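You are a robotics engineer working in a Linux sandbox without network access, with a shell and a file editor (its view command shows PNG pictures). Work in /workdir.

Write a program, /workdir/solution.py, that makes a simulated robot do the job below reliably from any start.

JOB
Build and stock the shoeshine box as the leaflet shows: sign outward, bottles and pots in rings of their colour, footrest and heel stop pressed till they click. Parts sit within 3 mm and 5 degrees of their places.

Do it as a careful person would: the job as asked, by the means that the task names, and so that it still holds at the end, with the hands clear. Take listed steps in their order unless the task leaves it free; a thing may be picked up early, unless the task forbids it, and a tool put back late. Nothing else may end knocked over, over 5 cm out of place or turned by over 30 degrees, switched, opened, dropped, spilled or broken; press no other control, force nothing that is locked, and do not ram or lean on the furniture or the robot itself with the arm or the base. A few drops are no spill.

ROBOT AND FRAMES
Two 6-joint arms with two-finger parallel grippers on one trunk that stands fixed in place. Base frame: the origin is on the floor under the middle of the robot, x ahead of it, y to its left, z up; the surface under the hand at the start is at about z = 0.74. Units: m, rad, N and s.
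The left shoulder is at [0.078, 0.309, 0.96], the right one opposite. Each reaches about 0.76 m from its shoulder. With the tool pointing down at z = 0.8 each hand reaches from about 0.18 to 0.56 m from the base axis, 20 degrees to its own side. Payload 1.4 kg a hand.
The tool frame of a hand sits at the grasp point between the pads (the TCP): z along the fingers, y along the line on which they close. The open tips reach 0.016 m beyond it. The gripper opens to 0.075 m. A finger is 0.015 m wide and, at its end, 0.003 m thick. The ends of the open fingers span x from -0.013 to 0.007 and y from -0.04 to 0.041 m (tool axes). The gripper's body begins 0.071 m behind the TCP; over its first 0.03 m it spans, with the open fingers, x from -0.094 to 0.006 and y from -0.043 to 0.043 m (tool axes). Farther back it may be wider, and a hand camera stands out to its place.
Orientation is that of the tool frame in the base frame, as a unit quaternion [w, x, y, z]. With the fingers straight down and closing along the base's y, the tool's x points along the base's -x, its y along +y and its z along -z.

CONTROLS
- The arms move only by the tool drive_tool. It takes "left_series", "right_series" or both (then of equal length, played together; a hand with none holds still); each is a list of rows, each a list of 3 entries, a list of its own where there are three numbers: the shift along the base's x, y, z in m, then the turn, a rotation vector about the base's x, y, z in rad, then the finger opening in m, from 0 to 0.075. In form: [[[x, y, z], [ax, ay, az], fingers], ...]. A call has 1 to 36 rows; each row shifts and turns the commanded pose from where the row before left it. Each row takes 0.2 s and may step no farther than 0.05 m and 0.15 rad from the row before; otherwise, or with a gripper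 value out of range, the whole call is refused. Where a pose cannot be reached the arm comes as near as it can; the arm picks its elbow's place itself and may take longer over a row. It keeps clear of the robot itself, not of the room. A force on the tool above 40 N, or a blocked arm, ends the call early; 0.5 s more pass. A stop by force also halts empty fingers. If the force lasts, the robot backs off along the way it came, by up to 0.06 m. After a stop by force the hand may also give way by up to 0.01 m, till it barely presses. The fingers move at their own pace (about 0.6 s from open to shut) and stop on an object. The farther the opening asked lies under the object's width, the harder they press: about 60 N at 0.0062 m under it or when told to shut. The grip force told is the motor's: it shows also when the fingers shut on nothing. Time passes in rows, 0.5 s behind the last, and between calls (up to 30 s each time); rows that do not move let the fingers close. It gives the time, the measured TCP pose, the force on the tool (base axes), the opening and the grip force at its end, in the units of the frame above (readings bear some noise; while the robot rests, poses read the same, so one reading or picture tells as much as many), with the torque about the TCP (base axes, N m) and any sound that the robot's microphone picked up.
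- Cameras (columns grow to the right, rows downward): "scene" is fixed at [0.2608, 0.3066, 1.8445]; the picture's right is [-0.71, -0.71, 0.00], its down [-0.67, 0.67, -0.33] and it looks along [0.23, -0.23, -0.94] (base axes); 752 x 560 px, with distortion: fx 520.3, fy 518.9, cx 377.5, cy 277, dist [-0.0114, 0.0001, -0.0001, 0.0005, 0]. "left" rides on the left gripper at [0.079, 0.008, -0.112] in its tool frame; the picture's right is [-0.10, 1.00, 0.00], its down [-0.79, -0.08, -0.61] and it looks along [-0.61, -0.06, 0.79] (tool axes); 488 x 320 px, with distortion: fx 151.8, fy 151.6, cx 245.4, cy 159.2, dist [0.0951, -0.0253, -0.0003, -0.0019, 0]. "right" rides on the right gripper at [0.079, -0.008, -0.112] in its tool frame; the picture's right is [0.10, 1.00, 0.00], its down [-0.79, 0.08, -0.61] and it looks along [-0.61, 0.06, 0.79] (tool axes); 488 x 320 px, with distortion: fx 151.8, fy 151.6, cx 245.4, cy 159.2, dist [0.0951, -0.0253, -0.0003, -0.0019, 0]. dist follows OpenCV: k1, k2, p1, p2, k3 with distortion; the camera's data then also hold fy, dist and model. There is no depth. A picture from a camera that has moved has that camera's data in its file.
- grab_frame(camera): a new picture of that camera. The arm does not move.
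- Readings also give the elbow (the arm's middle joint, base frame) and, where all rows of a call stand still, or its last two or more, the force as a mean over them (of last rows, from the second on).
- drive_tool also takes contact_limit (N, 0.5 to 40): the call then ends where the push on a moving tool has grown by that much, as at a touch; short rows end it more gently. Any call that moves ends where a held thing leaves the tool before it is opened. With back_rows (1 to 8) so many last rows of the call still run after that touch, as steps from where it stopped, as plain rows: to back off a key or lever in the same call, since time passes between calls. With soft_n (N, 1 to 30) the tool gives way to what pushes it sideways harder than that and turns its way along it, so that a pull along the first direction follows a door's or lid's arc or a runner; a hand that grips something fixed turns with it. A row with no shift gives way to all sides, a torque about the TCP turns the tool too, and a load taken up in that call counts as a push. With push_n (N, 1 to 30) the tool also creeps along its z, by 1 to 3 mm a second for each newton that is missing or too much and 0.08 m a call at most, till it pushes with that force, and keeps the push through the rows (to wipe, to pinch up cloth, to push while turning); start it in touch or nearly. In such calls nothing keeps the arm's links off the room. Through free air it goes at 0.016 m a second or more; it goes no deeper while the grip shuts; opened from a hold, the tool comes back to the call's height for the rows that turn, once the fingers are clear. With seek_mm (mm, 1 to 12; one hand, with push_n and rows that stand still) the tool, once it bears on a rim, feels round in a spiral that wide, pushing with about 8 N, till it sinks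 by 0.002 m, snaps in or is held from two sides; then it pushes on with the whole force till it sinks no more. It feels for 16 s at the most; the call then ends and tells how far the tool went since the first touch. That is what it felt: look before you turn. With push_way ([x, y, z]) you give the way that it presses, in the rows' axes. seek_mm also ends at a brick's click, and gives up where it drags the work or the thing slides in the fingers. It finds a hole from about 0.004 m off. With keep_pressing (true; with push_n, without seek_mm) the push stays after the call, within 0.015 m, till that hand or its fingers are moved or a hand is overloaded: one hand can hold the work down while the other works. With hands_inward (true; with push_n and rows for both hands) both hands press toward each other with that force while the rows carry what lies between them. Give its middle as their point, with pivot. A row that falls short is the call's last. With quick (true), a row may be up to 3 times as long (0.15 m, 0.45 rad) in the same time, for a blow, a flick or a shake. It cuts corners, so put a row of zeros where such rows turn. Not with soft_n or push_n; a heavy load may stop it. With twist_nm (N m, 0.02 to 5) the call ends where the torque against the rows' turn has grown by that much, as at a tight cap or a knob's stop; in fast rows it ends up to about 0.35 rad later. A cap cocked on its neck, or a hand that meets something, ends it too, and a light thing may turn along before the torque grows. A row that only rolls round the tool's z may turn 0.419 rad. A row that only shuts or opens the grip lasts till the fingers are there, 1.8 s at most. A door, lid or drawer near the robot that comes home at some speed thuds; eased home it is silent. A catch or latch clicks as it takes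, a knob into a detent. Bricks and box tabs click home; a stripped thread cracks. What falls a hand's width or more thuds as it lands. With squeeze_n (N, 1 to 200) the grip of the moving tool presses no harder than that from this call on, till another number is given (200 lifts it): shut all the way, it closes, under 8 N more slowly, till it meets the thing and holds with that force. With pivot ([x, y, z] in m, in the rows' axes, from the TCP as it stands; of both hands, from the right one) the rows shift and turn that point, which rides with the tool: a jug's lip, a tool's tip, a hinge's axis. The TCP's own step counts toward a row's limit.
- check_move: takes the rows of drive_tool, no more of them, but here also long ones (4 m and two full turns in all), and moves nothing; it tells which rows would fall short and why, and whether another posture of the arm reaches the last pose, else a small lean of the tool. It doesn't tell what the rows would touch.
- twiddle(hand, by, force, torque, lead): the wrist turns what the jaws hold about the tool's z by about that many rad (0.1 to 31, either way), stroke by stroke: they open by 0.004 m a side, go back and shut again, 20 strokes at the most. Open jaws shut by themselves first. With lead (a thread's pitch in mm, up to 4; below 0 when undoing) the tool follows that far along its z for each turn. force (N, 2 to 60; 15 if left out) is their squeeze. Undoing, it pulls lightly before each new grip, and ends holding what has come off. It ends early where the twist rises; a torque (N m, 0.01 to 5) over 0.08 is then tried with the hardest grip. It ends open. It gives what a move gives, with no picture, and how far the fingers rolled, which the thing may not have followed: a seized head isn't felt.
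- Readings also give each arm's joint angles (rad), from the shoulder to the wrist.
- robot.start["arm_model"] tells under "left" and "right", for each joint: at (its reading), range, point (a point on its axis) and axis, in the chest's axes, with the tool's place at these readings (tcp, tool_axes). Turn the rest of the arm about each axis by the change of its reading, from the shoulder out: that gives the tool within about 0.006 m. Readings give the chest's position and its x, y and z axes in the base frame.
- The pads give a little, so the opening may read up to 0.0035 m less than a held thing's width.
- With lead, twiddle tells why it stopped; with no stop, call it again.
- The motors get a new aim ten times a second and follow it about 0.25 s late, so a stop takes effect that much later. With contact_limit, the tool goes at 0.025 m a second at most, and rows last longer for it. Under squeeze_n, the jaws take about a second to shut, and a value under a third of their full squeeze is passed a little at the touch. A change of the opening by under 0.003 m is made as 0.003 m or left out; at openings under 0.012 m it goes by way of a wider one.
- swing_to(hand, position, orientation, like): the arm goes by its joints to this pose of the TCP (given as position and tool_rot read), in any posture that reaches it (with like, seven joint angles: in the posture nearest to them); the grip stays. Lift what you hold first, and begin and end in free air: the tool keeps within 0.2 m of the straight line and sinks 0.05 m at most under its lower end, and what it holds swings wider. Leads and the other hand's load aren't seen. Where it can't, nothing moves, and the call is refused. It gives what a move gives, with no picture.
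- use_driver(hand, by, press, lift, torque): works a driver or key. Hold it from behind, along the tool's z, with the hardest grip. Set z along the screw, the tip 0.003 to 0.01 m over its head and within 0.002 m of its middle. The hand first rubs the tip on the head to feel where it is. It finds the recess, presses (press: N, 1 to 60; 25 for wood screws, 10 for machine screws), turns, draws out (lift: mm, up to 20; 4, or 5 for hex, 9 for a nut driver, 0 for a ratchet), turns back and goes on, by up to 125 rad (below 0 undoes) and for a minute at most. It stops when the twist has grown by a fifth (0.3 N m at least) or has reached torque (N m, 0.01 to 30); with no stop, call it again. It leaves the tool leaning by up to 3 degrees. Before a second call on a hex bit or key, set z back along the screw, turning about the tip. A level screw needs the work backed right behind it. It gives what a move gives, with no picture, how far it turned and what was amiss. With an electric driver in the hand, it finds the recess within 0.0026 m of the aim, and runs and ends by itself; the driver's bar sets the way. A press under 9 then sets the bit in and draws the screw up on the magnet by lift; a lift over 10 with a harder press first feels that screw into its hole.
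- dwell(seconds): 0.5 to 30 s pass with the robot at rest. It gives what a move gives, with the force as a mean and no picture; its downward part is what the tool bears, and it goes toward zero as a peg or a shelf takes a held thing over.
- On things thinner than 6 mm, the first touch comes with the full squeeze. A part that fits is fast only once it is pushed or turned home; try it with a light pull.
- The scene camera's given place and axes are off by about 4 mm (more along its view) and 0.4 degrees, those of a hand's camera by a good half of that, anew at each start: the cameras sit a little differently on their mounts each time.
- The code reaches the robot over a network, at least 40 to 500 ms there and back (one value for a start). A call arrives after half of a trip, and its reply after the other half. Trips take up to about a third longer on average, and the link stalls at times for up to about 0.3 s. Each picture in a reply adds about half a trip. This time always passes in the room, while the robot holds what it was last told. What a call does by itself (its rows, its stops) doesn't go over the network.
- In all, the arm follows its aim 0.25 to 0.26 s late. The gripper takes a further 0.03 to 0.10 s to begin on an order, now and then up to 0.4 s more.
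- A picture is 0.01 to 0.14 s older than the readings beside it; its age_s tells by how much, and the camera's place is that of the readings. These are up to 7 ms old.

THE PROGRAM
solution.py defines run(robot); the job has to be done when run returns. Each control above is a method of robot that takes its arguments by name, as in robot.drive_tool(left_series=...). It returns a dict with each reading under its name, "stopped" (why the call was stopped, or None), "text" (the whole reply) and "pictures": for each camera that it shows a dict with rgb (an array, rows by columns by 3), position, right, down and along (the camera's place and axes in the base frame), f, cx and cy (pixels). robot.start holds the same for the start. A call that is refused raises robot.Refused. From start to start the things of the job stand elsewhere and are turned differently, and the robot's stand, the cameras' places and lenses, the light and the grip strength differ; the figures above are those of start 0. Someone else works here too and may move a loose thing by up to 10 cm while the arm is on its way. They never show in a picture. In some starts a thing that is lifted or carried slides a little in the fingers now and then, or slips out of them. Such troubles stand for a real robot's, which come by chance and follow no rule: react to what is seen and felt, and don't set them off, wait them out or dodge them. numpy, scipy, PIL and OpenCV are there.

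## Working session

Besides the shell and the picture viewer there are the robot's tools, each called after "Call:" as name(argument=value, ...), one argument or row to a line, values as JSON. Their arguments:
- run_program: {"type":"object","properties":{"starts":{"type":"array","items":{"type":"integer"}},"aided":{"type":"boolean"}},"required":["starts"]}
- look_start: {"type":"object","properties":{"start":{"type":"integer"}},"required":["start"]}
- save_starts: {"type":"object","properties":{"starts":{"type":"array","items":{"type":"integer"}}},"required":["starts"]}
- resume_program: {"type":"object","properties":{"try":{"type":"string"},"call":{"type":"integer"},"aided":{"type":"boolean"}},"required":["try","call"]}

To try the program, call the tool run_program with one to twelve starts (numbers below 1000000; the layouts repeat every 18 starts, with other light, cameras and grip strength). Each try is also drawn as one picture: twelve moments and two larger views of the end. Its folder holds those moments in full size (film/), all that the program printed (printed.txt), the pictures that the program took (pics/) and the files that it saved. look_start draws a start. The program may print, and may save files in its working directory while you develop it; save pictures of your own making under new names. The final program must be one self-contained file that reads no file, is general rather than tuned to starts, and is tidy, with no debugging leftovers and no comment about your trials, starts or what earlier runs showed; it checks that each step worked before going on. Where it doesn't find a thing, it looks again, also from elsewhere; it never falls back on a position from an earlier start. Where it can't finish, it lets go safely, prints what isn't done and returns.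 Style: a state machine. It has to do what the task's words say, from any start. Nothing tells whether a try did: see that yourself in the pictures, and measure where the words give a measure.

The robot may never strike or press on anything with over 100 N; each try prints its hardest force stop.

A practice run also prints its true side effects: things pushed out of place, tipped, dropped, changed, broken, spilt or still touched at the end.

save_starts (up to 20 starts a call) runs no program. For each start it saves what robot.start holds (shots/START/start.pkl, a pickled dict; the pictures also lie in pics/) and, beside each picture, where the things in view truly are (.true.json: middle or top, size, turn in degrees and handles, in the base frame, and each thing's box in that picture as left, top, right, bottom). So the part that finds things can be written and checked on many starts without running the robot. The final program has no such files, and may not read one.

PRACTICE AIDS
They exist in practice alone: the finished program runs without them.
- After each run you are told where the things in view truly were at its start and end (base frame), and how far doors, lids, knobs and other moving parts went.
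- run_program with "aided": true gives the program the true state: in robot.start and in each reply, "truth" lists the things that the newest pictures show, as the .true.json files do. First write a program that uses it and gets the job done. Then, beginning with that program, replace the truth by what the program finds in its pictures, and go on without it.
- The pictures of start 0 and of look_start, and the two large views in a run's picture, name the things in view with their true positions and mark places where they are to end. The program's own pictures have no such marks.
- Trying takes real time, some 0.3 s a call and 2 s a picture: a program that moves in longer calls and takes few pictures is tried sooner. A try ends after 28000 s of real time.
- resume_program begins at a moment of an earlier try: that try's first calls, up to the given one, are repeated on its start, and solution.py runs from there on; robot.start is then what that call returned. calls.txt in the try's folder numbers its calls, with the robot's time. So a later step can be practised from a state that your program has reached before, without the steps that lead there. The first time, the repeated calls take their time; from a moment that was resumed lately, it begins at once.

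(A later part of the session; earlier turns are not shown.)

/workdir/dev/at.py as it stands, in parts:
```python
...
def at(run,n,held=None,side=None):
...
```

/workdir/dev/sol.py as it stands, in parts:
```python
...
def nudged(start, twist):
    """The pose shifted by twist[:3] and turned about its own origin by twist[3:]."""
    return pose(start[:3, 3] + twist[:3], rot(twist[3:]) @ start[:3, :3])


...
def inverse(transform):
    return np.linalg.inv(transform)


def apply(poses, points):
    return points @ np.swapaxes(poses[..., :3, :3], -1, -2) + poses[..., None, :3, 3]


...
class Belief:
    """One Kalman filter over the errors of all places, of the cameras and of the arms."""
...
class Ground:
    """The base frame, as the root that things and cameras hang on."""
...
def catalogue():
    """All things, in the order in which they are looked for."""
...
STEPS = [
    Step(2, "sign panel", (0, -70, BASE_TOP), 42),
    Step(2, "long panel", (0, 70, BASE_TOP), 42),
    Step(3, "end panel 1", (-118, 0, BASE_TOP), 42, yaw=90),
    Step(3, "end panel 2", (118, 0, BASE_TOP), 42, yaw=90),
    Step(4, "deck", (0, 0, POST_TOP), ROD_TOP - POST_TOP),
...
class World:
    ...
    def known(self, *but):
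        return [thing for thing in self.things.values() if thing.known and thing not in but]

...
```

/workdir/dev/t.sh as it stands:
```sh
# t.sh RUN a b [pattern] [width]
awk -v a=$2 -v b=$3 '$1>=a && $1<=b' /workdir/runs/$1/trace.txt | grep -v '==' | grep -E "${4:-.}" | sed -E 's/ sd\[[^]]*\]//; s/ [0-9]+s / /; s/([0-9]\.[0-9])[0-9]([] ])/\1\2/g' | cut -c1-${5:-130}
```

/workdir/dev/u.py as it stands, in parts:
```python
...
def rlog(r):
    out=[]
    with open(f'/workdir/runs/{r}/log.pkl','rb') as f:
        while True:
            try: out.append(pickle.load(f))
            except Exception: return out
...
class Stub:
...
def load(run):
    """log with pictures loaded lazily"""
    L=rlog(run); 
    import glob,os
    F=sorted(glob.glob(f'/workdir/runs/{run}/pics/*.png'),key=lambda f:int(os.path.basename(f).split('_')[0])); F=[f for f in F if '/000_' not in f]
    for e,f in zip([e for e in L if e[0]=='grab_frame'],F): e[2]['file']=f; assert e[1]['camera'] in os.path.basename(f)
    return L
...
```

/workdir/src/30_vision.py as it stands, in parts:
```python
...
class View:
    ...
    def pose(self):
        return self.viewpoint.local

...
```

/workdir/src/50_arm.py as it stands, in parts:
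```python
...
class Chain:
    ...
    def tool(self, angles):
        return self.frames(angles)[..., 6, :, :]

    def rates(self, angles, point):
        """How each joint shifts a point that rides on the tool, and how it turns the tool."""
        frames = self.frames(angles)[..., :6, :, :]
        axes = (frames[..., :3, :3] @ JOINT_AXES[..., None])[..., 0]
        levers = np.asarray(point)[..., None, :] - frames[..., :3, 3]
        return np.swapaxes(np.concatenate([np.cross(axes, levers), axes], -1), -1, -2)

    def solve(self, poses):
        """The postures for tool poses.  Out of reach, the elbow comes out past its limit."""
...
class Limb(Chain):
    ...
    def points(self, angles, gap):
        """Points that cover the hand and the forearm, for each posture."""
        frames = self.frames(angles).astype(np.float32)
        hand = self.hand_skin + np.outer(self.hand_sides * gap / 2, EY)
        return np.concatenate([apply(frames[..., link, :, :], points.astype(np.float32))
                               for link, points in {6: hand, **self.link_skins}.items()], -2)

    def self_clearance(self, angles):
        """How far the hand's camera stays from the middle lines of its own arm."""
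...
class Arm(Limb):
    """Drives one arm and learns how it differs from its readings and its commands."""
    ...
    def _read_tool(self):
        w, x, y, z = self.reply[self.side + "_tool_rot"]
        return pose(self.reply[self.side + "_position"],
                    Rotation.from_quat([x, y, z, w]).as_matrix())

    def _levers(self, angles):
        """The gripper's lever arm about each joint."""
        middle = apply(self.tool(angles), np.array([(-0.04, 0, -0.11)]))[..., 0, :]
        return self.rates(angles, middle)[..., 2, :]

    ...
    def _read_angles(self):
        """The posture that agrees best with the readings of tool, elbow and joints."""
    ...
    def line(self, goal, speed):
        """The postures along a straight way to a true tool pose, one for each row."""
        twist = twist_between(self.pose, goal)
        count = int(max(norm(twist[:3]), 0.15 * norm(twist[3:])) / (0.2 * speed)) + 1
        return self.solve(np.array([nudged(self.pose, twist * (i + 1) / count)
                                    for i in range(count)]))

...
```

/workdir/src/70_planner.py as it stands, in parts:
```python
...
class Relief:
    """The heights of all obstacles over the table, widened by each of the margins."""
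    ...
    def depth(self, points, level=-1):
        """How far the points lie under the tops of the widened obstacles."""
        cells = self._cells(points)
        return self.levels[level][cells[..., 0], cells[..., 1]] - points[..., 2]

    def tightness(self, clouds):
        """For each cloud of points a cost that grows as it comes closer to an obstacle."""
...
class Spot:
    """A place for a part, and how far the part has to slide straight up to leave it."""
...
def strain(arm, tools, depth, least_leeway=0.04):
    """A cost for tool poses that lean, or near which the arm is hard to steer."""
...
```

```bash
cd /workdir && cat src/70_planner*
```

```text
# ---------------------------------------------------------------------------- planning

CELL = 2 * MM
MAP_CORNER, MAP_SIZE = np.array([-0.2, -0.9], np.float32), (660, 950)
MARGINS = np.array([0, 2, 4, 8, 14, 24]) * MM
TIGHTNESS = np.array([np.inf, 12.0, 5.0, 2.0, 0.7, 0.2, 0.0])
TRUNK = [cuboid((-190, 160), (-450, 450), (700, 855)), drum(50, (-20, 0, 855), (-20, 0, 1900)),
         *[drum(55, (60, y, 855), (60, y, 1000)) for y in (-300, 300)]]
PICK_PLAY, PLACE_PLAY = 20 * MM, 8 * MM
HOVER = 12 * MM
FRAME_SHIFT = 42 * MM
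HOP_COST = 9.0
# Ways to take a part, as (degrees by which the fingers tilt it as they close, play, cost).
TAKES = [(0, PICK_PLAY, 0), (0, PLACE_PLAY + 2 * MM, 3),
         *[(sign * lean, PICK_PLAY, lean ** 3 / 40) for lean in (4, 7, 9, 11, 13)
           for sign in (1, -1)]]


class Relief:
    """The heights of all obstacles over the table, widened by each of the margins."""

    def __init__(self, world, *but, extra=()):
        heights = np.full(MAP_SIZE, 2.0, np.float32)
        (_, right), (far, left) = self._cells(world.table + [(0, 0), (0, 0.05)])
        heights[:far, right:left] = TABLE_Z
        for solids, place in [(TRUNK, np.eye(4)), *world.bodies(*but), *extra]:
            for solid in solids:
                self._stamp(heights, solid, place)
        self.levels = [heights]
        for step in np.diff(MARGINS):
            disc = cv2.getStructuringElement(cv2.MORPH_ELLIPSE, (2 * round(step / CELL) + 1,) * 2)
            self.levels.append(cv2.dilate(self.levels[-1], disc))

    @staticmethod
    def _cells(points):
        cells = ((points[..., :2] - MAP_CORNER) / CELL + 0.5).astype(np.int32)
        return np.clip(cells, 0, np.array(MAP_SIZE, np.int32) - 1)

    def _stamp(self, heights, solid, place):
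        corners = apply(place, solid.corners)
        cells = self._cells(corners)
        mask = np.zeros(np.ptp(cells, axis=0) + 1, np.uint8)
        cv2.fillConvexPoly(mask, cv2.convexHull((cells - cells.min(axis=0))[:, ::-1].copy()), 1)
        cells = np.argwhere(mask) + cells.min(axis=0)
        planes = solid.planes @ inverse(place)
        planes = planes[planes[:, 2] > 0.3]
        tops = -((cells * CELL + MAP_CORNER) @ planes[:, :2].T + planes[:, 3]) / planes[:, 2]
        np.maximum.at(heights, tuple(cells.T), tops.min(axis=1, initial=corners[:, 2].max()))

    def depth(self, points, level=-1):
        """How far the points lie under the tops of the widened obstacles."""
        cells = self._cells(points)
        return self.levels[level][cells[..., 0], cells[..., 1]] - points[..., 2]

    def tightness(self, clouds):
        """For each cloud of points a cost that grows as it comes closer to an obstacle."""
        kept = np.full(len(clouds), len(MARGINS))
        owners, chosen = np.nonzero(self.depth(clouds) > -0.5 * MM)
        points = clouds[owners, chosen]
        for level in reversed(range(len(MARGINS))):
            hit = self.depth(points, level) > -0.5 * MM
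            owners, points = owners[hit], points[hit]
            kept[owners] = level
        return TIGHTNESS[kept]


@dataclasses.dataclass
class Spot:
    """A place for a part, and how far the part has to slide straight up to leave it."""

    pose: np.ndarray
    depth: float = 0.0


@dataclasses.dataclass(eq=False)
class Hop:
    """One arm takes a thing by a grasp and brings it to a spot."""

    thing: Thing
    arm: Arm
    tool: np.ndarray
    lean: float
    width: float
    opening: float
    spot: Spot
    final: bool
    cost: float
    choice: tuple

    @property
    def grip(self):
        return self.thing.pose @ turned(EX, self.lean * DEG) @ self.tool


def strain(arm, tools, depth, least_leeway=0.04):
    """A cost for tool poses that lean, or near which the arm is hard to steer."""
    angles = arm.solve(np.array([tools, shifted(tools, (depth + HOVER) * EZ)]))
    leeway = arm.leeway(angles)
    cost = (3 * np.exp(-np.maximum(leeway, 0) / 0.08) + 0.3 * angles[..., 4] ** 2
            + 20 * np.minimum(angles[..., 2] + 0.7, 0) ** 2 + 0.15 * angles[..., 5] ** 2
            + 2 * (1 + tools[..., 2, 2]))
    fit = (leeway > least_leeway) & (tools[..., 2, 2] < -0.1) & (abs(tools[..., 2, 1]) < 0.26)
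    return np.where(fit, cost, np.inf).max(axis=0)


def stances(arm, kind, grasps, spot, relief, play, **limits):
    """The costs of holding a part at a spot, for each of its symmetries and each grasp."""
    tools = spot.pose @ kind.symmetries[:, None] @ grasps["tool"]
    cost = strain(arm, tools, spot.depth, **limits)
    for width in np.unique(grasps["width"]):
        chosen = np.isfinite(cost) & (grasps["width"] == width)
        if chosen.any():
            angles = arm.solve(tools[chosen])
            cost[chosen] += (relief.tightness(arm.points(angles, width + play))
                             + np.where(arm.self_clearance(angles) < 0.085, np.inf, 0))
    return cost


def holding(arm, spot, relief):
    """The cost of bringing a part to a spot as it is held, and the best symmetry for it."""
    kind, grasp = arm.held.kind, np.array([(inverse(arm.held.local), arm.gap, 0)], GRASP)
    costs = stances(arm, kind, grasp, spot, relief, PLACE_PLAY / 2, least_leeway=-0.02)
    return costs.min(), kind.symmetries[costs.argmin()]


def widest_opening(arm, relief):
    """How far the fingers can open where they are."""
    openings = np.minimum(arm.gap + np.linspace(PICK_PLAY, PLACE_PLAY, 4) + MM, FULL_OPENING)
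    return next((opening for opening in openings
                 if relief.tightness(arm.points(arm.posture[None], opening)) < 3), openings[-1])


def better_place(world, frame, steps):
    """A place near by where the frame is much easier to build on, or None."""
    def trouble(place, step):
        part = world.things[step.name]
        tools = place @ step.seat @ part.kind.symmetries[:, None] @ part.kind.grasps["tool"]
        arms = sorted(world.arms, key=lambda arm: norm(arm.stand.pose[:3, 3] - part.middle))
        near, far = (strain(arm, tools, step.depth * MM, 0.2).min() for arm in arms)
        return min(near, far + HOP_COST, 3 * HOP_COST)

    def cost(place):
        return (sum(trouble(place, step) for step in steps)
                + norm(twist_between(frame.pose, place).reshape(2, 3)) @ (HOP_COST / 0.06, 5))

    steps = [step for step in steps if world.things[step.name].kind.folds < ROUND]
    relief = Relief(world, *world.family(frame))
    places = [nudged(frame.home, np.r_[shift, yaw * DEG * EZ])
              for shift in compass(12) * FRAME_SHIFT for yaw in range(-20, 21, 10)]
    best = min((place for place in places
                if relief.depth(apply(place, frame.shape.skin), 4).max() < 2 * MM),
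               key=cost, default=frame.pose)
    return Spot(best) if cost(best) < cost(frame.pose) else None


def free_spots(world, kind, relief):
    """Places spread over the table where a part can be set down for a new grasp."""
    centres = grid(np.arange(0.24, 0.67, 0.02), np.arange(-0.42, 0.6, 0.02), [TABLE_Z])
    for rest in kind.rests:
        rest = shifted(rest, -apply(rest, kind.shape.middle)[0] * (1, 1, 0))
        footprint = apply(rest, kind.shape.skin) * (1, 1, 0)
        yaws, count = (1, 30) if kind.folds == ROUND and rest[2, 2] > 0.99 else (12, 18)
        for yaw in np.arange(yaws) * 30 * DEG:
            points = centres[:, None] + apply(turned(EZ, yaw), footprint)
            free = centres[((relief.depth(points) < MM) & world.over_table(points, 0.03)).all(1)]
            apart = 1 - norm(free - (0.4, 0, TABLE_Z))
            for _ in range(min(len(free), count)):
                centre = free[np.argmax(apart)]
                apart = np.minimum(apart, norm(free - centre))
                yield Spot(pose(centre) @ turned(EZ, yaw) @ rest)


def grasp_costs(world, kind, spot, relief, play):
    """The costs by arm, symmetry and grasp."""
    return kind.grasps["cost"] / 2 + np.array(
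        [stances(arm, kind, kind.grasps, spot, relief, play) for arm in world.arms])


def taking_costs(world, thing, relief):
    return np.array([cost + grasp_costs(world, thing.kind,
                                        Spot(thing.pose @ turned(EX, lean * DEG)), relief, play)
                     for lean, play, cost in TAKES])


def gets_hemmed_in(world, thing, coming):
    """Whether a thing will be much harder to take once these bodies are there."""
    now, later = (taking_costs(world, thing, Relief(world, thing, extra=extra)).min()
                  for extra in ((), coming))
    return later > now + HOP_COST


def plan_hop(world, thing, goal, shunned=0, coming=()):
    """The first hop of the best way to a spot, or None.  Coming bodies have to be there first."""
    kind, relief = thing.kind, Relief(world, thing, extra=coming)
    takes = taking_costs(world, thing, Relief(world, thing))
    taking = takes.min(axis=(0, 2)) + shunned
    spots, onward = [goal], np.zeros(1)
    leaving = grasp_costs(world, kind, goal, relief, PLACE_PLAY).min(axis=1)[None]
    if coming or (taking + leaving).min() > HOP_COST + taking.min() + leaving.min():
        spots += free_spots(world, kind, relief)
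        leaving = np.array([*leaving, *(grasp_costs(world, kind, spot, relief, PICK_PLAY).min(1)
                                        for spot in spots[1:])])
        between = np.array([(each + leaving).min(axis=(1, 2)) for each in leaving]) + HOP_COST
        onward = np.r_[0, between[1:, 0]]
        for _ in range(2):
            onward = np.minimum(onward, (between + onward).min(axis=1))
        onward[0] = np.inf if coming else 0
    total = taking + leaving + onward[:, None, None]
    spot, arm, grasp = np.unravel_index(np.argmin(total), total.shape)
    thing.dbg=(taking.min(1),leaving[0].min(1),taking[arm,grasp],leaving[spot,arm,grasp],spot) #DEV
    if not np.isfinite(total.min()):
        return None
    take, symmetry = divmod(np.argmin(takes[:, arm, :, grasp]), kind.folds)
    (lean, play, _), (tool, width, _) = TAKES[take], kind.grasps[grasp]
    return Hop(thing, world.arms[arm], kind.symmetries[symmetry] @ tool, lean, width,
               min(width + play, FULL_OPENING), spots[spot], spot == 0, total.min(), (arm, grasp))
```

```bash
cd /workdir/dev && export OMP_NUM_THREADS=1 OPENBLAS_NUM_THREADS=1 && cat u.py | head -40; cat > lag.py <<'E'
# lag of each joint at the end of each drive call, against the lever
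from u import *; import sol as S, glob, pickle
out={}
for run in [r.split('/')[-1] for a in sys.argv[1:] for r in sorted(glob.glob(f'/workdir/runs/{a}_*'))]:
    L=rlog(run); r=Stub(L[0][2]); g=S.Ground(S.Belief()); A={h:S.Arm(r,h,g) for h in('left','right')}
    k=0; st=''; D=[]; w={'left':0,'right':0}; K=S.catalogue()
    for n,kw,e in L[1:]:
        if n in('drive_tool','grab_frame','dwell','swing_to'): k+=1
        if n=='trace': st=e['a'][1]
        if n=='op' and e['name']=='take': w[e['args'][0][1]]=K[e['args'][1][1]].weight
        if n=='op' and e['name'] in('leave','lose'): w[e['args'][0][1]]=0
        if n=='swing_to':
            arm=A[kw['hand']]; arm.command=arm._read_tool(); arm.reply=e; arm.angles=arm._read_angles()
        if n=='drive_tool':
            for h,arm in A.items():
                if h+'_series' in kw:
                    C=[arm.command]
                    for row in kw[h+'_series']: C.append(S.nudged(C[-1],np.r_[row[0],row[1]]))
                    q0=arm.angles; arm.reply=e; arm.angles=arm._read_angles()
                    arm.command=arm._read_tool() if e['stopped'] else C[-1]; Q=arm.as_read.solve(np.array(C))
                    if len(C)>6 and abs(Q[-2]-Q[-4]).max()<1e-6 and not e['stopped']:
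                        D.append(dict(k=k,st=st,h=h,q=arm.angles,got=arm.angles-q0,lag=Q[-2]-arm.angles,rest=Q[-1]-arm.angles,lever=arm._levers(arm.angles),w=w[h],f=np.array(e[h+'_wrist_force']),way=np.sign(np.round(Q[-2]-Q[-1],4)),tip=arm.rates(arm.angles,arm.tool(arm.angles)[:3,3])[2]))
    out[run]=D
pickle.dump(out,open('lag.pkl','wb'))
E
python3 lag.py 020 018 && cat > lagp.py <<'E'
import pickle,numpy as np,cv2
D=pickle.load(open('lag.pkl','rb'))
import sys; j=int(sys.argv[1])
ims=[]
for run,d in D.items():
    for h in('left','right'):
        im=np.full((300,300,3),255,np.uint8)
        for v in range(-60,61,20): cv2.line(im,(0,150-v*2),(300,150-v*2),(220,220,220))
        for x in range(0,8): cv2.line(im,(x*40,0),(x*40,300),(235,235,235))
        n=0
        for e in d:
            if e['h']!=h or e['way'][j]==0: continue
            moved=e['got'][j]*e['way'][j]>0.003
            lag=e['lag'][j]-e['tip'][j]*e['w']/(80 if j<3 else 10)
            free=e['st'] not in('ENTER','LOWER','PRESS','DRAG')
            col=((200,0,0) if e['way'][j]>0 else (0,140,0)) if free else ((0,0,255) if e['st']=='ENTER' else (0,160,255))
            cv2.circle(im,(int(abs(e['lever'][j])*400),int(150-lag*2000)),2,col,-1 if moved else 1) if moved else 0; n+=1
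        cv2.putText(im,run+' '+h,(2,12),0,.45,(0,0,0))
        if n>25: ims.append(im)
while len(ims)%5: ims.append(ims[0]*0)
cv2.imwrite('../v/lag.png',np.vstack([np.hstack(ims[i:i+5]) for i in range(0,len(ims),5)]))
E
python3 lagp.py 1
```

```text
import pickle, numpy as np, cv2, json, sys, time
np.set_printoptions(precision=2,suppress=True,linewidth=170)
def rlog(r):
    out=[]
    with open(f'/workdir/runs/{r}/log.pkl','rb') as f:
        while True:
            try: out.append(pickle.load(f))
            except Exception: return out
def wr(n,im): cv2.imwrite(f'/workdir/v/{n}.png',np.ascontiguousarray(np.clip(im,0,255).astype(np.uint8)[...,::-1]))
def tile(ims,cols):
    h=max(i.shape[0] for i in ims);w=max(i.shape[1] for i in ims);rows=(len(ims)+cols-1)//cols
    M=np.zeros((rows*h,cols*w,3),np.uint8)
    for k,i in enumerate(ims): M[k//cols*h:k//cols*h+i.shape[0],k%cols*w:k%cols*w+i.shape[1]]=i
    return M
class Stub:
    def __init__(s,start): s.start=start
def moves(L,S):
    """yields (side, chain, q0, cmds, q1, kw, reply) of each drive call"""
    r=Stub(L[0][2]); b=S.Belief(); A={h:S.Arm(r,h,b) for h in('left','right')}
    for n,kw,rep in L[1:]:
        if n!='drive_tool': continue
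        for h,a in A.items():
            q0=a.angles; a.reply=rep; a.angles=a.solve(a._read_tool())
            if h+'_series' in kw:
                C=[a.command]
                for row in kw[h+'_series']: C.append(S.nudged(C[-1],np.r_[row[0],row[1]]))
                a.command=a._read_tool() if rep['stopped'] else C[-1]
                yield h,a,q0,a.solve(np.array(C)),a.angles,kw,rep
TN={'box frame':'frame','well deck':'deck','buffing brush':'brush','round dauber':'dauber','end panel':'end panel','pillar':'pillar'}
def tname(t): return TN.get(t['name'],t['name'].replace(' dye','').replace(' cream',''))
def tpose(S,t): return S.pose(np.array(t['centre'])*(1,1,0)+(0,0,t['foot_top_z'][0]))@S.turned(S.EZ,np.radians(t['yaw']))
class Replay:
    def __init__(s,L): s.start=L[0][2]; s.next=None
    def grab_frame(s,camera): return s.next
def replay(S,L,W,r):
    """yields (view, reply) for each logged picture"""
    for n,kw,rep in L[1:]:
        if n=='drive_tool':
            for a in W.arms:
                if a.side+'_series' in kw: a.note(rep)
```

View /workdir/v/lag.png

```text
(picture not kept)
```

```bash
cd /workdir/dev && export OMP_NUM_THREADS=1 OPENBLAS_NUM_THREADS=1 && cat > lagq.py <<'E'
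import pickle,numpy as np
D=pickle.load(open('lag.pkl','rb'))
for run,h in(('020_start9','left'),('020_start9','right'),('020_start3','right'),('018_start3','right')):
  for j in (1,2):
    d=[e for e in D[run] if e['h']==h and e['got'][j]*e['way'][j]>0.003 and e['st'] not in('ENTER','LOWER','PRESS','DRAG')]
    y=np.array([e['lag'][j]-e['tip'][j]*e['w']/80 for e in d])*1e3; w=np.array([e['way'][j] for e in d]); l=np.array([abs(e['lever'][j]) for e in d]); q=np.array([e['q'] for e in d]); got=np.array([e['got'][j] for e in d]); k=np.array([e['k'] for e in d])/1000
    A=np.c_[np.ones(len(d)),w,l,w*l]
    def res(A): c=np.linalg.lstsq(A,y)[0]; return np.sqrt(((y-A@c)**2).sum()/(len(y)-A.shape[1])),np.round(c,1)
    print(run,h,j,len(d),'base %.1f'%res(A)[0],res(A)[1])
    print('   +time %.1f'%res(np.c_[A,w*k])[0],res(np.c_[A,w*k])[1][-1],' +big %.1f'%res(np.c_[A,w*(abs(got)>.03)])[0],res(np.c_[A,w*(abs(got)>.03)])[1][-1],' +q %.1f'%res(np.c_[A,q[:,1:4]])[0],res(np.c_[A,q[:,1:4]])[1][-3:],end=' ')
    r=[(res(np.c_[A,m*np.sin(f*q[:,j]),m*np.cos(f*q[:,j])])[0],f,i) for f in np.arange(1,200,.5) for i,m in enumerate((1,w))]
    print('ripple',np.round(sorted(r)[0],1))
E
python3 lagq.py
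```

```text
020_start9 left 1 88 base 5.8 [ 1.1  7.9  5.3 58.9]
   +time 5.8 -0.8  +big 5.7 -1.9  +q 5.8 [ -0.8 -19.7 -11.2] ripple [ 5.2 28.   0. ]
020_start9 left 2 89 base 9.2 [-15.6  12.6   3.3  34.1]
   +time 9.2 2.8  +big 9.2 2.3  +q 8.1 [-8.3  3.8 -0.8] ripple [8. 2. 0.]
020_start9 right 1 78 base 6.7 [ 0.3  1.4 -5.5 65.5]
   +time 6.7 2.3  +big 6.5 -5.0  +q 6.2 [ -5.5 -11.7  -1.7] ripple [5.9 1.  1. ]
020_start9 right 2 66 base 8.4 [  2.7   6.8 -56.   55.8]
   +time 8.4 3.4  +big 8.5 -0.7  +q 8.6 [-2.2 -0.8 -1.4] ripple [  7.9 134.5   1. ]
020_start3 right 1 43 base 5.5 [  3.6   6.2 -19.6  47.1]
   +time 5.6 -0.2  +big 5.4 -3.5  +q 5.2 [-17.4  -6.   -2.1] ripple [4.8 6.  0. ]
020_start3 right 2 40 base 8.8 [ -26.3   48.4   63.1 -103.6]
   +time 8.8 2.7  +big 8.8 3.4  +q 8.9 [-6.4 -3.1  2.1] ripple [  7.2 198.    0. ]
018_start3 right 1 42 base 5.9 [  5.2   0.3 -34.6  68.6]
   +time 6.0 -1.6  +big 5.9 -2.4  +q 6.0 [  8.1 -20.3 -12.6] ripple [ 5.2 91.   1. ]
018_start3 right 2 38 base 9.0 [-21.4   7.   83.3  50.5]
   +time 9.0 8.7  +big 8.8 -10.6  +q 8.6 [76.6 65.1 40.2] ripple [ 7.3 69.5  1. ]
```

```bash
cd /workdir && grep -n -A9 -E "def (dauber|bottle|pot|pillar|heel_stop|brush|footrest)_shape" src/20_shapes.py | cut -d- -f2- | cut -c1-140 | grep -v '^$'; cd dev; cat > lagr.py <<'E'
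import pickle,numpy as np
D=pickle.load(open('lag.pkl','rb'))
for j in range(6):
  rows=[];ys=[];G=[(r,h) for r in D for h in('left','right')]
  for i,(run,h) in enumerate(G):
    for e in D[run]:
      if e['h']==h and e['got'][j]*e['way'][j]>0.003 and e['st'] not in('ENTER','LOWER','PRESS','DRAG') and e['q'][2]>-0.9:
        a=np.zeros(2*len(G)+2); w=e['way'][j]; l=abs(e['lever'][j]); a[2*i]=1;a[2*i+1]=w;a[-2]=l;a[-1]=w*l
        rows.append(a); ys.append((e['lag'][j]-e['tip'][j]*e['w']/(80 if j<3 else 10))*1e3)
  A=np.array(rows);y=np.array(ys);c=np.linalg.lstsq(A,y)[0]
  print(j,len(y),'res %.1f'%np.std(y-A@c),'slopes',c[-2:].round(1),'mid %.1f+-%.1f half %.1f+-%.1f'%(c[:-2:2].mean(),c[:-2:2].std(),c[1:-2:2].mean(),c[1:-2:2].std()))
E
python3 lagr.py
```

```text
232:def pot_shape(colour):
    return Shape(colour, 2, 5).lathe([(18.2, 0, None), (19.8, 2, None), (19.8, 11, "label"),
                                      (19.8, 40, None), (19.8, 73, None), (18.7, 74, None)])
237:def bottle_shape(colour):
    shape = Shape(colour, 2, 5)
    shape.lathe([(13, 0, None), (14.9, 2, None), (14.9, 19, "label"), (14.9, 44.5, None),
                 (14.9, 69, None), (11.3, 77, None)], lids=(True, False))
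    return shape.lathe([(11.3, 77, None), (11.3, 94, None), (10.3, 95, None)], lids=(False, True))
244:def dauber_shape():
    shape = Shape("beech", 2, 4)
    shape.lathe([(10.5, 0, "bristle"), (12.3, 2, "bristle"), (12.3, 16, None),
                 (12.3, 58, None), (7, 67, None)], lids=(True, False))
    return shape.lathe([(7, 67, None), (8.4, 90, None), (6, 96, None)], lids=(False, True))
251:def pillar_shape():
    shape = Shape("blue", 2, 4).lathe([(11.85, 0, None), (11.85, 70, None)])
    return shape.disc(0, 0, 70, 4.5).disc(0, 0, 0, 4.5, up=-1)
256:def brush_shape():
    shape = Shape("orange", 2, 5).prism(rectangle(50, 15.5), 15, 30, rounding=3.5)
    return shape.prism(rectangle(49, 14.3), 0, 15, "bristle", lids=(True, False))
261:def footrest_shape():
    side = [(-115, 11.7), (-99.5, 21.8), (50, 27.5), (95.5, 22.5), (118, 8)]
    outline = [(x, -y) for x, y in side] + side[::-1]
    shape = Shape("teak", 2.5, 5).prism(outline, 0, 18, rounding=2).disc(HEEL_HOLE_X, 0, 18, 4.2)
    for x in range(3, 88, 12):
        shape.stripe(3, 18, x, 0, 18, "rubber")
    return shape
270:def heel_stop_shape():
    shape = Shape("black", 1.5, 3)
    shape.prism(rectangle(7, 20), PIN_LENGTH, PIN_LENGTH + 14, rounding=2.5)
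    return shape.lathe([(2.5, 0, None), (4, 1.5, None), (4, PIN_LENGTH, None)],
                       lids=(True, False))
def block_shape():
    return Shape("oak", 3, 4).prism(rectangle(26, 20), 0, 14).disc(0, 0, 14, 4.5)
0 597 res 4.5 slopes [305.3  59.3] mid -1.8+-2.3 half 6.6+-2.5
1 937 res 21.0 slopes [-40.7  37. ] mid 13.9+-4.9 half 16.7+-4.0
2 893 res 15.5 slopes [12.7 54.3] mid -7.3+-6.3 half 4.8+-2.9
3 954 res 17.6 slopes [-35.4  51.4] mid -0.2+-5.5 half 19.1+-4.1
4 656 res 5.7 slopes [73.7 88. ] mid 0.2+-2.4 half 16.8+-1.5
5 716 res 5.5 slopes [-770.4 6466.4] mid 0.7+-2.8 half 13.3+-2.5
```

```bash
cd /workdir && sed -n '/^class Fit/,/^def best_place/p' src/30_vision.py | head -230; grep -n "brown pot" runs/020_start9/trace.txt | awk '$1+0>0' | grep -E "moved" | cut -c1-170 | head -20
```

```text
class Fit:
    """A pose found in a picture, what the picture tells of it, and how well it matches."""

    pose: np.ndarray
    information: np.ndarray
    pull: np.ndarray
    support: float
    fill: float
    spill: float
    shown: float
    moved: bool = False

    @property
    def merit(self):
        return (self.support + self.fill - 0.7 * self.spill) / 2

    @property
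    def good(self):
        return self.support > 0.45 and self.fill > 0.35

    @property
    def sure(self):
        return self.support > 0.7 and self.fill > 0.5


class View:
    """One picture, with the means to compare shapes with it."""

    def __init__(self, picture, viewpoint, number):
        self.viewpoint, self.number = viewpoint, number
        self.rgb = picture["rgb"].astype(np.float32)
        self.size = np.array(self.rgb.shape[1::-1])
        self.focal = np.array([picture["f"], picture.get("fy", picture["f"])])
        self.centre = np.array([picture["cx"], picture["cy"]])
        self.distortion = np.array(picture.get("dist", np.zeros(5)), float)
        self.widest = 1.1 * (self._rays(grid(*zip((0, 0), self.size)))[:, :2] ** 2).sum(1).max()
        self.features = None
        self.likeness = {}
        self.riders = []
        self.fits = {}

    @property
    def pose(self):
        return self.viewpoint.local

    @property
    def robot_bodies(self):
        return [(solids, self.pose @ local) for solids, local in self.riders]

    def _rays(self, pixels):
        ideal = ((np.array(pixels, float) - self.centre) / self.focal).reshape(-1, 1, 2)
        flat = cv2.undistortPoints(ideal, np.eye(3), self.distortion).reshape(-1, 2)
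        return np.c_[flat, np.ones(len(flat))]

    def on_level(self, pixels, z):
        """Where the rays of these pixels come down on the level z."""
        rays = self._rays(pixels) @ self.pose[:3, :3].T
        return self.pose[:3, 3] + rays * (z - self.pose[2, 3]) / np.minimum(rays[:, 2:], -1e-3)

    def project(self, points):
        x, y, depth = np.moveaxis((points - self.pose[:3, 3]) @ self.pose[:3, :3], -1, 0)
        x, y = x / np.maximum(depth, 1e-3), y / np.maximum(depth, 1e-3)
        square = x * x + y * y
        share = self.widest / np.maximum(square, self.widest)
        square = square * share
        k1, k2, p1, p2, k3 = self.distortion
        gain = 1 + square * (k1 + square * (k2 + square * k3)) + 2 * share * (p1 * y + p2 * x)
        return np.stack([(x * gain + p2 * square) * self.focal[0] + self.centre[0],
                         (y * gain + p1 * square) * self.focal[1] + self.centre[1]], -1)

    def contains(self, pixels, border=2):
        inside = (pixels >= border) & (pixels <= self.size - 1 - border)
        return inside[..., 0] & inside[..., 1]

    def at(self, image, pixels):
        index = np.clip(np.rint(pixels), 0, self.size - 1).astype(int)
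        return image[index[..., 1], index[..., 0]]

    def pixel_size(self, point):
        return norm(point - self.pose[:3, 3]) / self.focal[0]

    def eye(self, place):
        return (self.pose[:3, 3] - place[:3, 3]) @ place[:3, :3]

    def cover(self, bodies, grow=0):
        """The mask of the pixels that these (solids, pose) pairs cover."""
        mask = np.zeros(self.rgb.shape[:2], np.uint8)
        for solids, place in bodies:
            for solid in solids:
                corners = apply(place, np.r_[solid.corners, solid.triangles.mean(axis=1)])
                corners = corners[(corners - self.pose[:3, 3]) @ self.pose[:3, 2] > 0.01]
                if len(corners) > 2:
                    pixels = np.rint(self.project(corners)).astype(np.int32)
                    cv2.fillConvexPoly(mask, cv2.convexHull(pixels), 1)
        return cv2.dilate(mask, np.ones((2 * grow + 1,) * 2, np.uint8)) > 0

    def balance(self, bare_table, usual):
        """Takes colour cast and shading from the pixels that show the table top."""
        logs = np.log(cv2.GaussianBlur(self.rgb, (0, 0), 0.6) + 12)
        features = logs @ np.array([(1 / 3, 1, 0), (1 / 3, -1, -1), (1 / 3, 0, 1)], np.float32)
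        greys = self.at(features, bare_table)
        grey = np.median(np.r_[greys, features[::99, 0]], axis=0) if usual is None else usual
        for width in (0.08, 0.05, 0.03, 0.03):
            alike = (norm((greys - grey)[:, 1:]) < width) & (greys[:, 0] > grey[0] - 0.5)
            grey = np.median(np.r_[greys[alike], [grey] * 10], axis=0)
        coarse = grid(np.linspace(-1, 1, 24), np.linspace(-1, 1, 24))[:, ::-1]
        terms, everywhere = (np.c_[np.ones(len(at)), at, at ** 2, at.prod(axis=1)]
                             for at in (2 * bare_table[alike] / self.size - 1, coarse))
        shading, brighter = np.zeros(6), greys[alike, 0] - grey[0]
        for _ in range(4):
            weighted = terms.T / (1 + ((brighter - terms @ shading - 0.03) / 0.08) ** 2)
            shading = np.linalg.solve(weighted @ terms + 2 * np.eye(6), weighted @ brighter)
        features -= grey
        features[..., 0] -= cv2.resize(np.clip(everywhere @ shading, -0.35, 0.2).reshape(24, 24),
                                       tuple(self.size))
        self.features = cv2.split(features)
        return grey

    def _density(self, colour):
        bright, red, blue, *spreads = COLOURS[COLOUR_NAMES[colour]]
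        hue = np.arctan2(blue, red)
        cos, sin = float(np.cos(hue)), float(np.sin(hue))
        redder, bluer = self.features[1] - red, self.features[2] - blue
        offsets = (self.features[0] - bright, redder * cos + bluer * sin,
                   bluer * cos - redder * sin)
        square = sum((offset / spread) ** 2 for offset, spread in zip(offsets, spreads))
        return np.exp(-0.5 * np.minimum(square, 80)) / float(np.prod(spreads))

    def like(self, colour):
        """For each pixel, how much it looks like this colour, from 0 to 1."""
        if colour in self.likeness:
            return self.likeness[colour]
        own, rival = self._density(colour), self._density(PRINT if colour == TABLE else TABLE)
        result = own / (own + rival + ANY_COLOUR)
        if colour == PRINT:
            marks = cv2.morphologyEx(self.features[0], cv2.MORPH_BLACKHAT, np.ones((5, 5))) > 0.06
            result = np.minimum(1 - self.like(TABLE), 7 * cv2.GaussianBlur(marks * 1.0, (0, 0), 4))
        return self.likeness.setdefault(colour, result)

    def _like_at(self, colours, pixels):
        result = np.zeros(pixels.shape[:2], np.float32)
        for colour in np.unique(colours[colours >= 0]):
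            result[colours == colour] = sample(self.like(colour), pixels[colours == colour])
        return result

    def hiders(self, shape, place, bodies):
        """Those solids of the bodies that may stand between the camera and the shape."""
        eye = self.pose[:3, 3]
        sight = apply(place, shape.middle)[0] - eye
        found = []
        for solids, body_pose in bodies:
            centres = apply(body_pose, np.array([solid.middle for solid in solids])) - eye
            share = np.clip(centres @ sight / (sight @ sight), 0, 1)
            apart = norm(centres - np.outer(share, sight)) - share * shape.radius - 0.01
            near = [solid for solid, way in zip(solids, apart) if way < solid.radius]
            found += [(near, body_pose)] * bool(near)
        return found

    def shows(self, points, shape, place, others):
        """Which of the shape's points are in the picture and not hidden."""
        world = apply(place, points)
        seen = self.contains(self.project(world)) & (world[:, 2] > TABLE_Z - 0.01)
        world = world + 3 * MM * unit(self.pose[:3, 3] - world)
        return (seen & in_sight(self.pose[:3, 3], world, [(shape.solids, place)], -1.3 * MM)
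                & in_sight(self.pose[:3, 3], world, others, 0.8 * MM))

    def _template(self, shape, place, others=None, most=130):
        """Points on the shape and just outside it, with their colours and weights."""
        eye = self.eye(place)
        patches = shape.patches
        weights = patches["area"] * dot(patches["normal"], unit(eye - patches["point"]))
        facing = weights > 0.15 * patches["area"]
        patches, weights = patches[facing], weights[facing]
        outline = Outline(shape, eye, self.focal[0])
        outline.keep(outline.outer < 0)
        halo = outline.point + outline.out * (2.2 * self.pixel_size(place[:3, 3]) + 0.5 * MM)
        if others is None:
            inner = np.unique((np.arange(most) * 0.618 % 1 * len(patches)).astype(int))
            outer = np.arange(0, len(halo), 1 + 2 * len(halo) // most)
            total = weights[inner].sum()
        else:
            inner = self.shows(patches["point"], shape, place, others)
            outer = self.shows(halo, shape, place, others)
            total = weights.sum()
        beyond = eye + 3 * (halo[outer] - eye)
        free = ~np.any([solid.hides(eye, beyond, 0) for solid in shape.solids], axis=0)
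        free |= ~outline.rim[outer]
        return (apply(place, patches["point"][inner])[:, None], patches["colour"][inner],
                weights[inner] / total, apply(place, halo[outer][free])[:, None],
                outline.inner[outer][free])

    def match(self, shape, place, others):
        """How well the colours fit on the shape and around it, and how much of it shows."""
        inner, colours, weights, halo, halo_colours = self._template(shape, place, others)
        if not len(inner):
            return 0.0, 0.0, 0.0
        fill = self._like_at(colours, self.project(inner))[:, 0] @ weights / weights.sum()
        spill = self._like_at(halo_colours, self.project(halo)).mean() if len(halo) else 0.0
        return fill, spill, weights.sum()

    def scan(self, shape, place, shifts, taken):
        """How well the shape fits after each shift.  Taken pixels count as undecided."""
        inner, colours, weights, halo, halo_colours = self._template(shape, place)
        values = []
        for points, names, undecided in ((inner, colours, 0.35), (halo, halo_colours, 0.15)):
            pixels = self.project(points + shifts)
            open_to_see = self.contains(pixels, 0) & ~self.at(taken, pixels)
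            values.append(np.where(open_to_see, self._like_at(names, pixels), undecided))
        return weights @ values[0] - 0.7 * values[1].sum(axis=0) / max(1, len(halo))

    def _find_edges(self, outline, place, reach):
        """Looks across each model edge for the picture's edge with fitting colours."""
        pixels, ahead, beside = (self.project(apply(place, outline.point + 1e-4 * way))
                                 for way in (0, outline.along, outline.out))
        across = unit(ahead - pixels)[:, ::-1] * (1, -1)
        across *= np.sign(dot(across, beside - pixels))[:, None]
        steps = np.arange(-reach - 2, reach + 2.01, 0.5)
        line = pixels[:, None] + across[:, None] * steps[:, None]
        values = sample(self.rgb, line, cv2.INTER_CUBIC)
        change = values[:, 4:-2] - values[:, 2:-4] + 0.5 * (values[:, 5:-1] - values[:, 1:-5])
        strength = norm(change)
        before, peak, after = strength[:, :-2], strength[:, 1:-1], strength[:, 2:]
        inner = self._like_at(outline.inner, line)
        outer = np.where(outline.outer[:, None] < 0, 1 - 0.7 * inner,
                         self._like_at(outline.outer, line))
        fitting = (0.15 + 0.85 * inner[:, :-8]) * (0.15 + 0.85 * outer[:, 8:])
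        steps = steps[4:-4]
        quality = peak / (peak + 30) * fitting * ((peak >= before) & (peak > after) & (peak > 9))
        rows = np.arange(len(pixels))
        best = np.argmax(quality * np.exp(-0.5 * (steps / reach) ** 2), axis=1)
507:586 1043s    view left brown pot moved 0.94/0.88/0.52
510:588 1048s    view left brown pot moved 0.93/0.84/0.46
537:618 1090s    view left brown pot moved 0.94/0.86/0.58
541:622 1098s    view left brown pot moved 0.95/0.82/0.79, dauber 1 moved 0.85/0.95/0.98
550:630 1113s    view left brown pot moved 0.82/0.91/0.59
557:637 1122s    view left brown pot moved 0.92/0.87/0.46
750:806 1384s    view left brown pot moved 0.68/0.81/0.31
761:822 1401s    view right brown pot 0.36/0.24/0.67, dauber 2 moved 0.54/0.92/0.89
906:956 1666s    view left brown pot moved 0.95/0.63/0.88
914:966 1680s    view left brown pot moved 0.87/0.60/0.75
```

```bash
cd /workdir/dev && export OMP_NUM_THREADS=1 OPENBLAS_NUM_THREADS=1 && cat at.py; cat ed.py; python3 sm.py -s 020_start3 | cut -c1-260 | tail -22
```

```text
# world as believed at a call of a run
from u import *; import sol as S
S.trace=lambda *a: None
def at(run,n,held=None,side=None):
    L=rlog(run); b=[e for k,_,e in L if k=='belief' and e['n']<=n][-1]
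    W=S.World(Stub(L[0][2])); W.table=b['table']
    for m,P in b['things'].items(): t=W.things[m]; t.local=P; t.known=True; t.home=P
    for a,P in zip(W.arms,b.get('stands',[])): a.stand.local=P
    for a,(q,gap,cl,err,band) in zip(W.arms,b['arms']):
        a.errors=err.copy(); a.angles=q-a._offsets(q); a.pose=a.tool(a.posture); a.reply={**a.reply,a.side+'_finger_gap':gap}; a.camera.local=cl
    if held: a=W.arms[side]; W.things[held].attach(a); a.held=W.things[held]
    return W
def edit(f,*pairs):
    f='/workdir/'+f; s=open(f).read()
    for a,b in pairs:
        assert s.count(a)==1,(s.count(a),a)
        s=s.replace(a,b)
    open(f,'w').write(s)
def between(f,a,b,new):
    """replaces from the start of a up to (not including) b"""
    f='/workdir/'+f; s=open(f).read(); i=s.index(a); j=s.index(b,i+1) if b else len(s); open(f,'w').write(s[:i]+new+s[j:])
## 020_start3 1195 2196s line 2731, in call |     if s.t > _T.get('limit', 2500): raise SystemError('dev time limit') |                                     ^^^^^^^^^^^^^^^^^^^^^^^^^^^^^^^^^^^ | SystemError: dev time limit |  | calls 1197 real 2642 cpu 349
24 sign panel: L(1,-10d) W aaa e6 e6 s6 s6 <65 note jam 7.72> s2 c1.3/2 
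77 long panel: L(1,10d) W aaaa e4 e1 aaa e3 e1 aaaaa e3 e5 s43 s45 <163 note jam 46.16> s17 s13 s12 <194 note jam 21.00> s12 s15 W aaaa e5 e2 aaa e4 e2 aaa e0 aa e2 aa e3 e2 aa e2 aaaa e6 e3 s3 s1 c0.7/0 
376 end panel 1: L(4,50d) W aaa e7 e1 aa e6 e1 aaaa e6 e1 aaa e6 e-0 aaaa e5 e0 aaa e5 e2 aa e6 e1 aa e6 e0 aa e5 e1 aa e4 e-0 aaa e6 e1 aa e5 e1 aaa e0 SET_ASIDE@565 s4 s1 
577 end panel 1: L(4,50d) W aaa e5 e1 aa e6 e2 aaaa e7 e1 aa e6 e0 aaa e5 e1 aaaa e6 e1 aa e5 e1 aa e4 e0 aa e5 e0 aaa e4 e0 aa e5 e1 aaaaa e5 e2 aaa e0 SET_ASIDE@773 s5 s0 
791 end panel 1: L(5,50d) W aaa e4 e-1 aaa e4 e1 aaaa e6 e1 aa e6 e1 aaa e6 e1 aa e6 e3 s4 s0 c1.2/1 
957 red pot: R(1,30d) <968 row 9 (right hand): the held thing left the tool; the comman> FIND@970 
1026 brown pot: L(2,50d) SET_ASIDE@1039 s1 
```

```bash
cd /workdir/dev && export OMP_NUM_THREADS=1 OPENBLAS_NUM_THREADS=1 && cat > /tmp/a.py <<'E'
import sys; sys.path.insert(0,'/workdir/dev')
from at import *; from sol import *
W=at('020_start3',1039,'brown pot',0); arm=W.arms[0]; th=arm.held
st=[s for s in STEPS if s.name=='brown pot'][0]; spot=Spot(W.things['frame'].pose@st.seat,.05)
tools=spot.pose@th.kind.symmetries@inverse(th.local); c=strain(arm,tools,.05,-0.02); q=arm.solve(tools); R=Relief(W,th)
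for i in np.nonzero(np.isfinite(c))[0]: print(i,c[i].round(1),q[i],R.tightness(arm.points(q[i][None],arm.gap+.004)),arm.self_clearance(q[i]).round(3), R.depth(arm.points(q[i],arm.gap+.004),0).max())
print(inverse(th.local))
E
python3 /tmp/a.py
```

```text
3 1.3 [-0.4   0.87 -0.18 -0.79 -0.88 -1.41] [inf] 0.204 0.003878057
4 1.1 [-0.42  0.72  0.13 -1.26 -0.81 -1.  ] [inf] 0.198 0.0058969855
5 0.9 [-0.45  0.62  0.35 -1.6  -0.66 -0.66] [inf] 0.188 0.067129195
6 0.8 [-0.5   0.56  0.48 -1.83 -0.45 -0.39] [inf] 0.179 0.0039123893
7 0.7 [-0.57  0.54  0.56 -1.95 -0.2  -0.15] [inf] 0.172 0.004078746
8 0.7 [-0.64  0.53  0.57 -1.97  0.05  0.06] [inf] 0.17 0.042694986
9 0.8 [-0.72  0.55  0.52 -1.9   0.31  0.28] [inf] 0.173 0.049051642
10 0.9 [-0.78  0.59  0.42 -1.73  0.54  0.53] [inf] 0.181 0.047275603
11 1.0 [-0.82  0.66  0.24 -1.45  0.72  0.83] [inf] 0.19 0.012587249
12 1.2 [-0.84  0.79 -0.02 -1.04  0.84  1.2 ] [inf] 0.2 0.013737917
13 1.5 [-0.85  0.97 -0.38 -0.56  0.87  1.61] [inf] 0.203 0.031888306
[[-0.32  0.86  0.38 -0.  ]
 [ 0.55  0.5  -0.67  0.  ]
 [-0.77 -0.01 -0.63  0.06]
 [ 0.    0.    0.    1.  ]]
```

```bash
cd /workdir/dev && export OMP_NUM_THREADS=1 OPENBLAS_NUM_THREADS=1 && ./t.sh 020_start3 968 1045 'hop|grasp|gap|found|carry|mishap' 150; cat >> /tmp/a.py <<'E'
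print(inverse(th.local)[:3,3]*1e3)
P=arm.points(q[7],arm.gap+.004); d=R.depth(P,0); p=P[d.argmax()]; print(apply(inverse(arm.tool(q[7])),p)*1e3, apply(inverse(W.things['frame'].pose),p)*1e3)
for t in W.known(): print(t.name,(apply(inverse(W.things['frame'].pose),t.pose[:3,3])*1e3).round(),end='; ')
E
python3 /tmp/a.py | tail -3
```

```text
968 mishap stopped in row 9 (right hand): the held thing left the tool; the commanded pose is now the measured one
971 found red pot [1.0 0.1] [0.6 -0.1 0.7] 1.00
971 hop right True 1.2 red pot [-1.0 -1.7 69.3] 40.00
976 grasp off [0.5 -4.7 -6.7] [-0.2 0.6 -0.1]
978 grasp off [1.4 -2.3 0.1] [-0.0 -0.2 0.2]
980 grasp off [0.2 0.4 0.0] [0.1 0.0 0.2]
981 gap 38.6 40.00
982 carry cost 0.64
1003 hop right True 3.0 black pot [-1.1 2.0 68.9] 50.00
1008 grasp off [0.5 0.0 0.9] [0.1 -0.3 0.0]
1009 gap 38.6 40.00
1010 carry cost 1.07
1026 hop left True 2.2 brown pot [-1.1 2.0 68.9] 50.00
1032 grasp off [4.7 -2.1 3.3] [-0.3 -0.5 -0.4]
1034 grasp off [2.7 -1.0 4.5] [0.1 0.3 -0.5]
1036 grasp off [2.8 -1.1 3.2] [-0.0 0.0 -0.5]
1038 gap 39.1 40.00
1039 carry cost inf
1039 carry cost 0.74
[-4.84  3.86 61.88]
[[-43.7  -41.38 -44.17]] [[ 84.04   4.8  135.92]]
frame [[ 0. -0.  0.]]; deck [[ 0. -0. 55.]]; battens [[-304.  -72.    0.]]; rack [[-314.  119.   -1.]]; sign panel [[  0. -69.  12.]]; long panel [[ 0. 72. 12.]]; end panel 1 [[118.  -1.  12.]]; end panel 2 [[-118.   -0.   11.]]; leaflet [[-59. 287.   2.]]; footrest [[ -28. -143.    0.]]; red pot [[ 1. 44. 13.]]; black pot [[-62.  44.  13.]]; brown pot [[109. 212.   1.]]; brush [[313.  -6.  -0.]]; brown bottle [[ 298. -129.    0.]]; black bottle [[ 402. -131.    0.]]; white bottle [[339.  86.   0.]]; pillar 1 [[197. 383.   0.]]; pillar 2 [[-49. 203.   1.]]; dauber 1 [[224. -94.  -0.]]; dauber 2 [[197.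 126.   0.]]; block [[343. 158.   1.]]; heel stop [[467.  42.   7.]]; 
```

```bash
cd /workdir/dev && export OMP_NUM_THREADS=1 OPENBLAS_NUM_THREADS=1 && python3 jm.py 020_start3 "brown pot" 1027 1040 | grep -v ends; python3 - <<'E'
from u import *
L=rlog('020_start3')
for k,_,e in L:
    if k=='belief' and e['n']%60<2 and e['side']=='left': print(e['n'],np.rint(e['arms'][0][4].T*1e3).astype(int).tolist(),e['arms'][0][0])
E
```

```text
1027 26 peak [ -734 -1002   713   927  -618  -622] ptp [734 999 869 905 638 640] got [-724 -992  707  907 -602 -606]
1028 24 peak [-1112  1219 -1009  -963  -357  -291] ptp [1109 1205 1005  943  358  295] got [-1113  1159  -955  -941  -340  -277]
120 [[3, -12, 8, -8, -1, 1], [7, 17, 17, 18, 16, 12]] [-0.42  0.94 -0.48 -0.55 -0.2  -1.12]
241 [[-5, -14, 15, -13, 1, 8], [10, 19, 19, 19, 17, 13]] [-0.51  0.92 -0.48 -0.42  0.05 -1.1 ]
301 [[-7, -8, 15, -12, 2, 7], [10, 22, 19, 19, 16, 14]] [-0.52  0.94 -0.51 -0.4   0.05 -1.09]
361 [[-7, 0, 4, -4, 4, 7], [11, 21, 15, 16, 18, 14]] [-0.24  0.9  -0.33 -0.39 -0.02  0.2 ]
421 [[-6, 6, -13, 7, 7, 12], [11, 22, 16, 16, 18, 14]] [-1.01  0.54  0.41 -1.6   0.73  0.72]
481 [[-4, 8, -18, 10, 6, 8], [12, 23, 18, 18, 18, 15]] [-1.01  0.52  0.39 -1.56  0.72  0.71]
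541 [[-5, 9, -18, 10, 8, 8], [12, 23, 18, 18, 18, 15]] [-1.02  0.58  0.41 -1.61  0.74  0.73]
780 [[3, 14, -8, -10, 8, -3], [12, 19, 17, 21, 18, 16]] [ 0.49  0.86  0.1  -1.81  0.05  0.02]
840 [[5, 17, -10, -14, 4, -3], [13, 21, 15, 19, 16, 16]] [-1.01  0.54  0.4  -1.61  0.73  0.71]
900 [[7, 17, -10, -16, 1, -5], [13, 21, 15, 20, 18, 17]] [-0.98  0.66  0.38 -1.64  0.66  0.72]
1080 [[7, 22, -17, -7, 3, -4], [7, 19, 21, 20, 20, 12]] [-1.2   0.9  -0.39 -1.01  0.03  0.07]Traceback (most recent call last):
  File "/workdir/dev/jm.py", line 19, in <module>
    if a<=k<=b: print(k,len(C)-1,'peak',I(Q[-2]-q0),'ptp',I(np.ptp(Q[2:],axis=0)),'got',I(arm.angles-q0))
                                                            ~~~~~~^^^^^^^^^^^^^^
    return _methods._ptp(a, axis=axis, out=out, **kwargs)
           ~~~~~~~~~~~~~^^^^^^^^^^^^^^^^^^^^^^^^^^^^^^^^^
    umr_maximum(a, axis, None, out, keepdims),
    ~~~~~~~~~~~^^^^^^^^^^^^^^^^^^^^^^^^^^^^^^
ValueError: zero-size array to reduction operation maximum which has no identity
```

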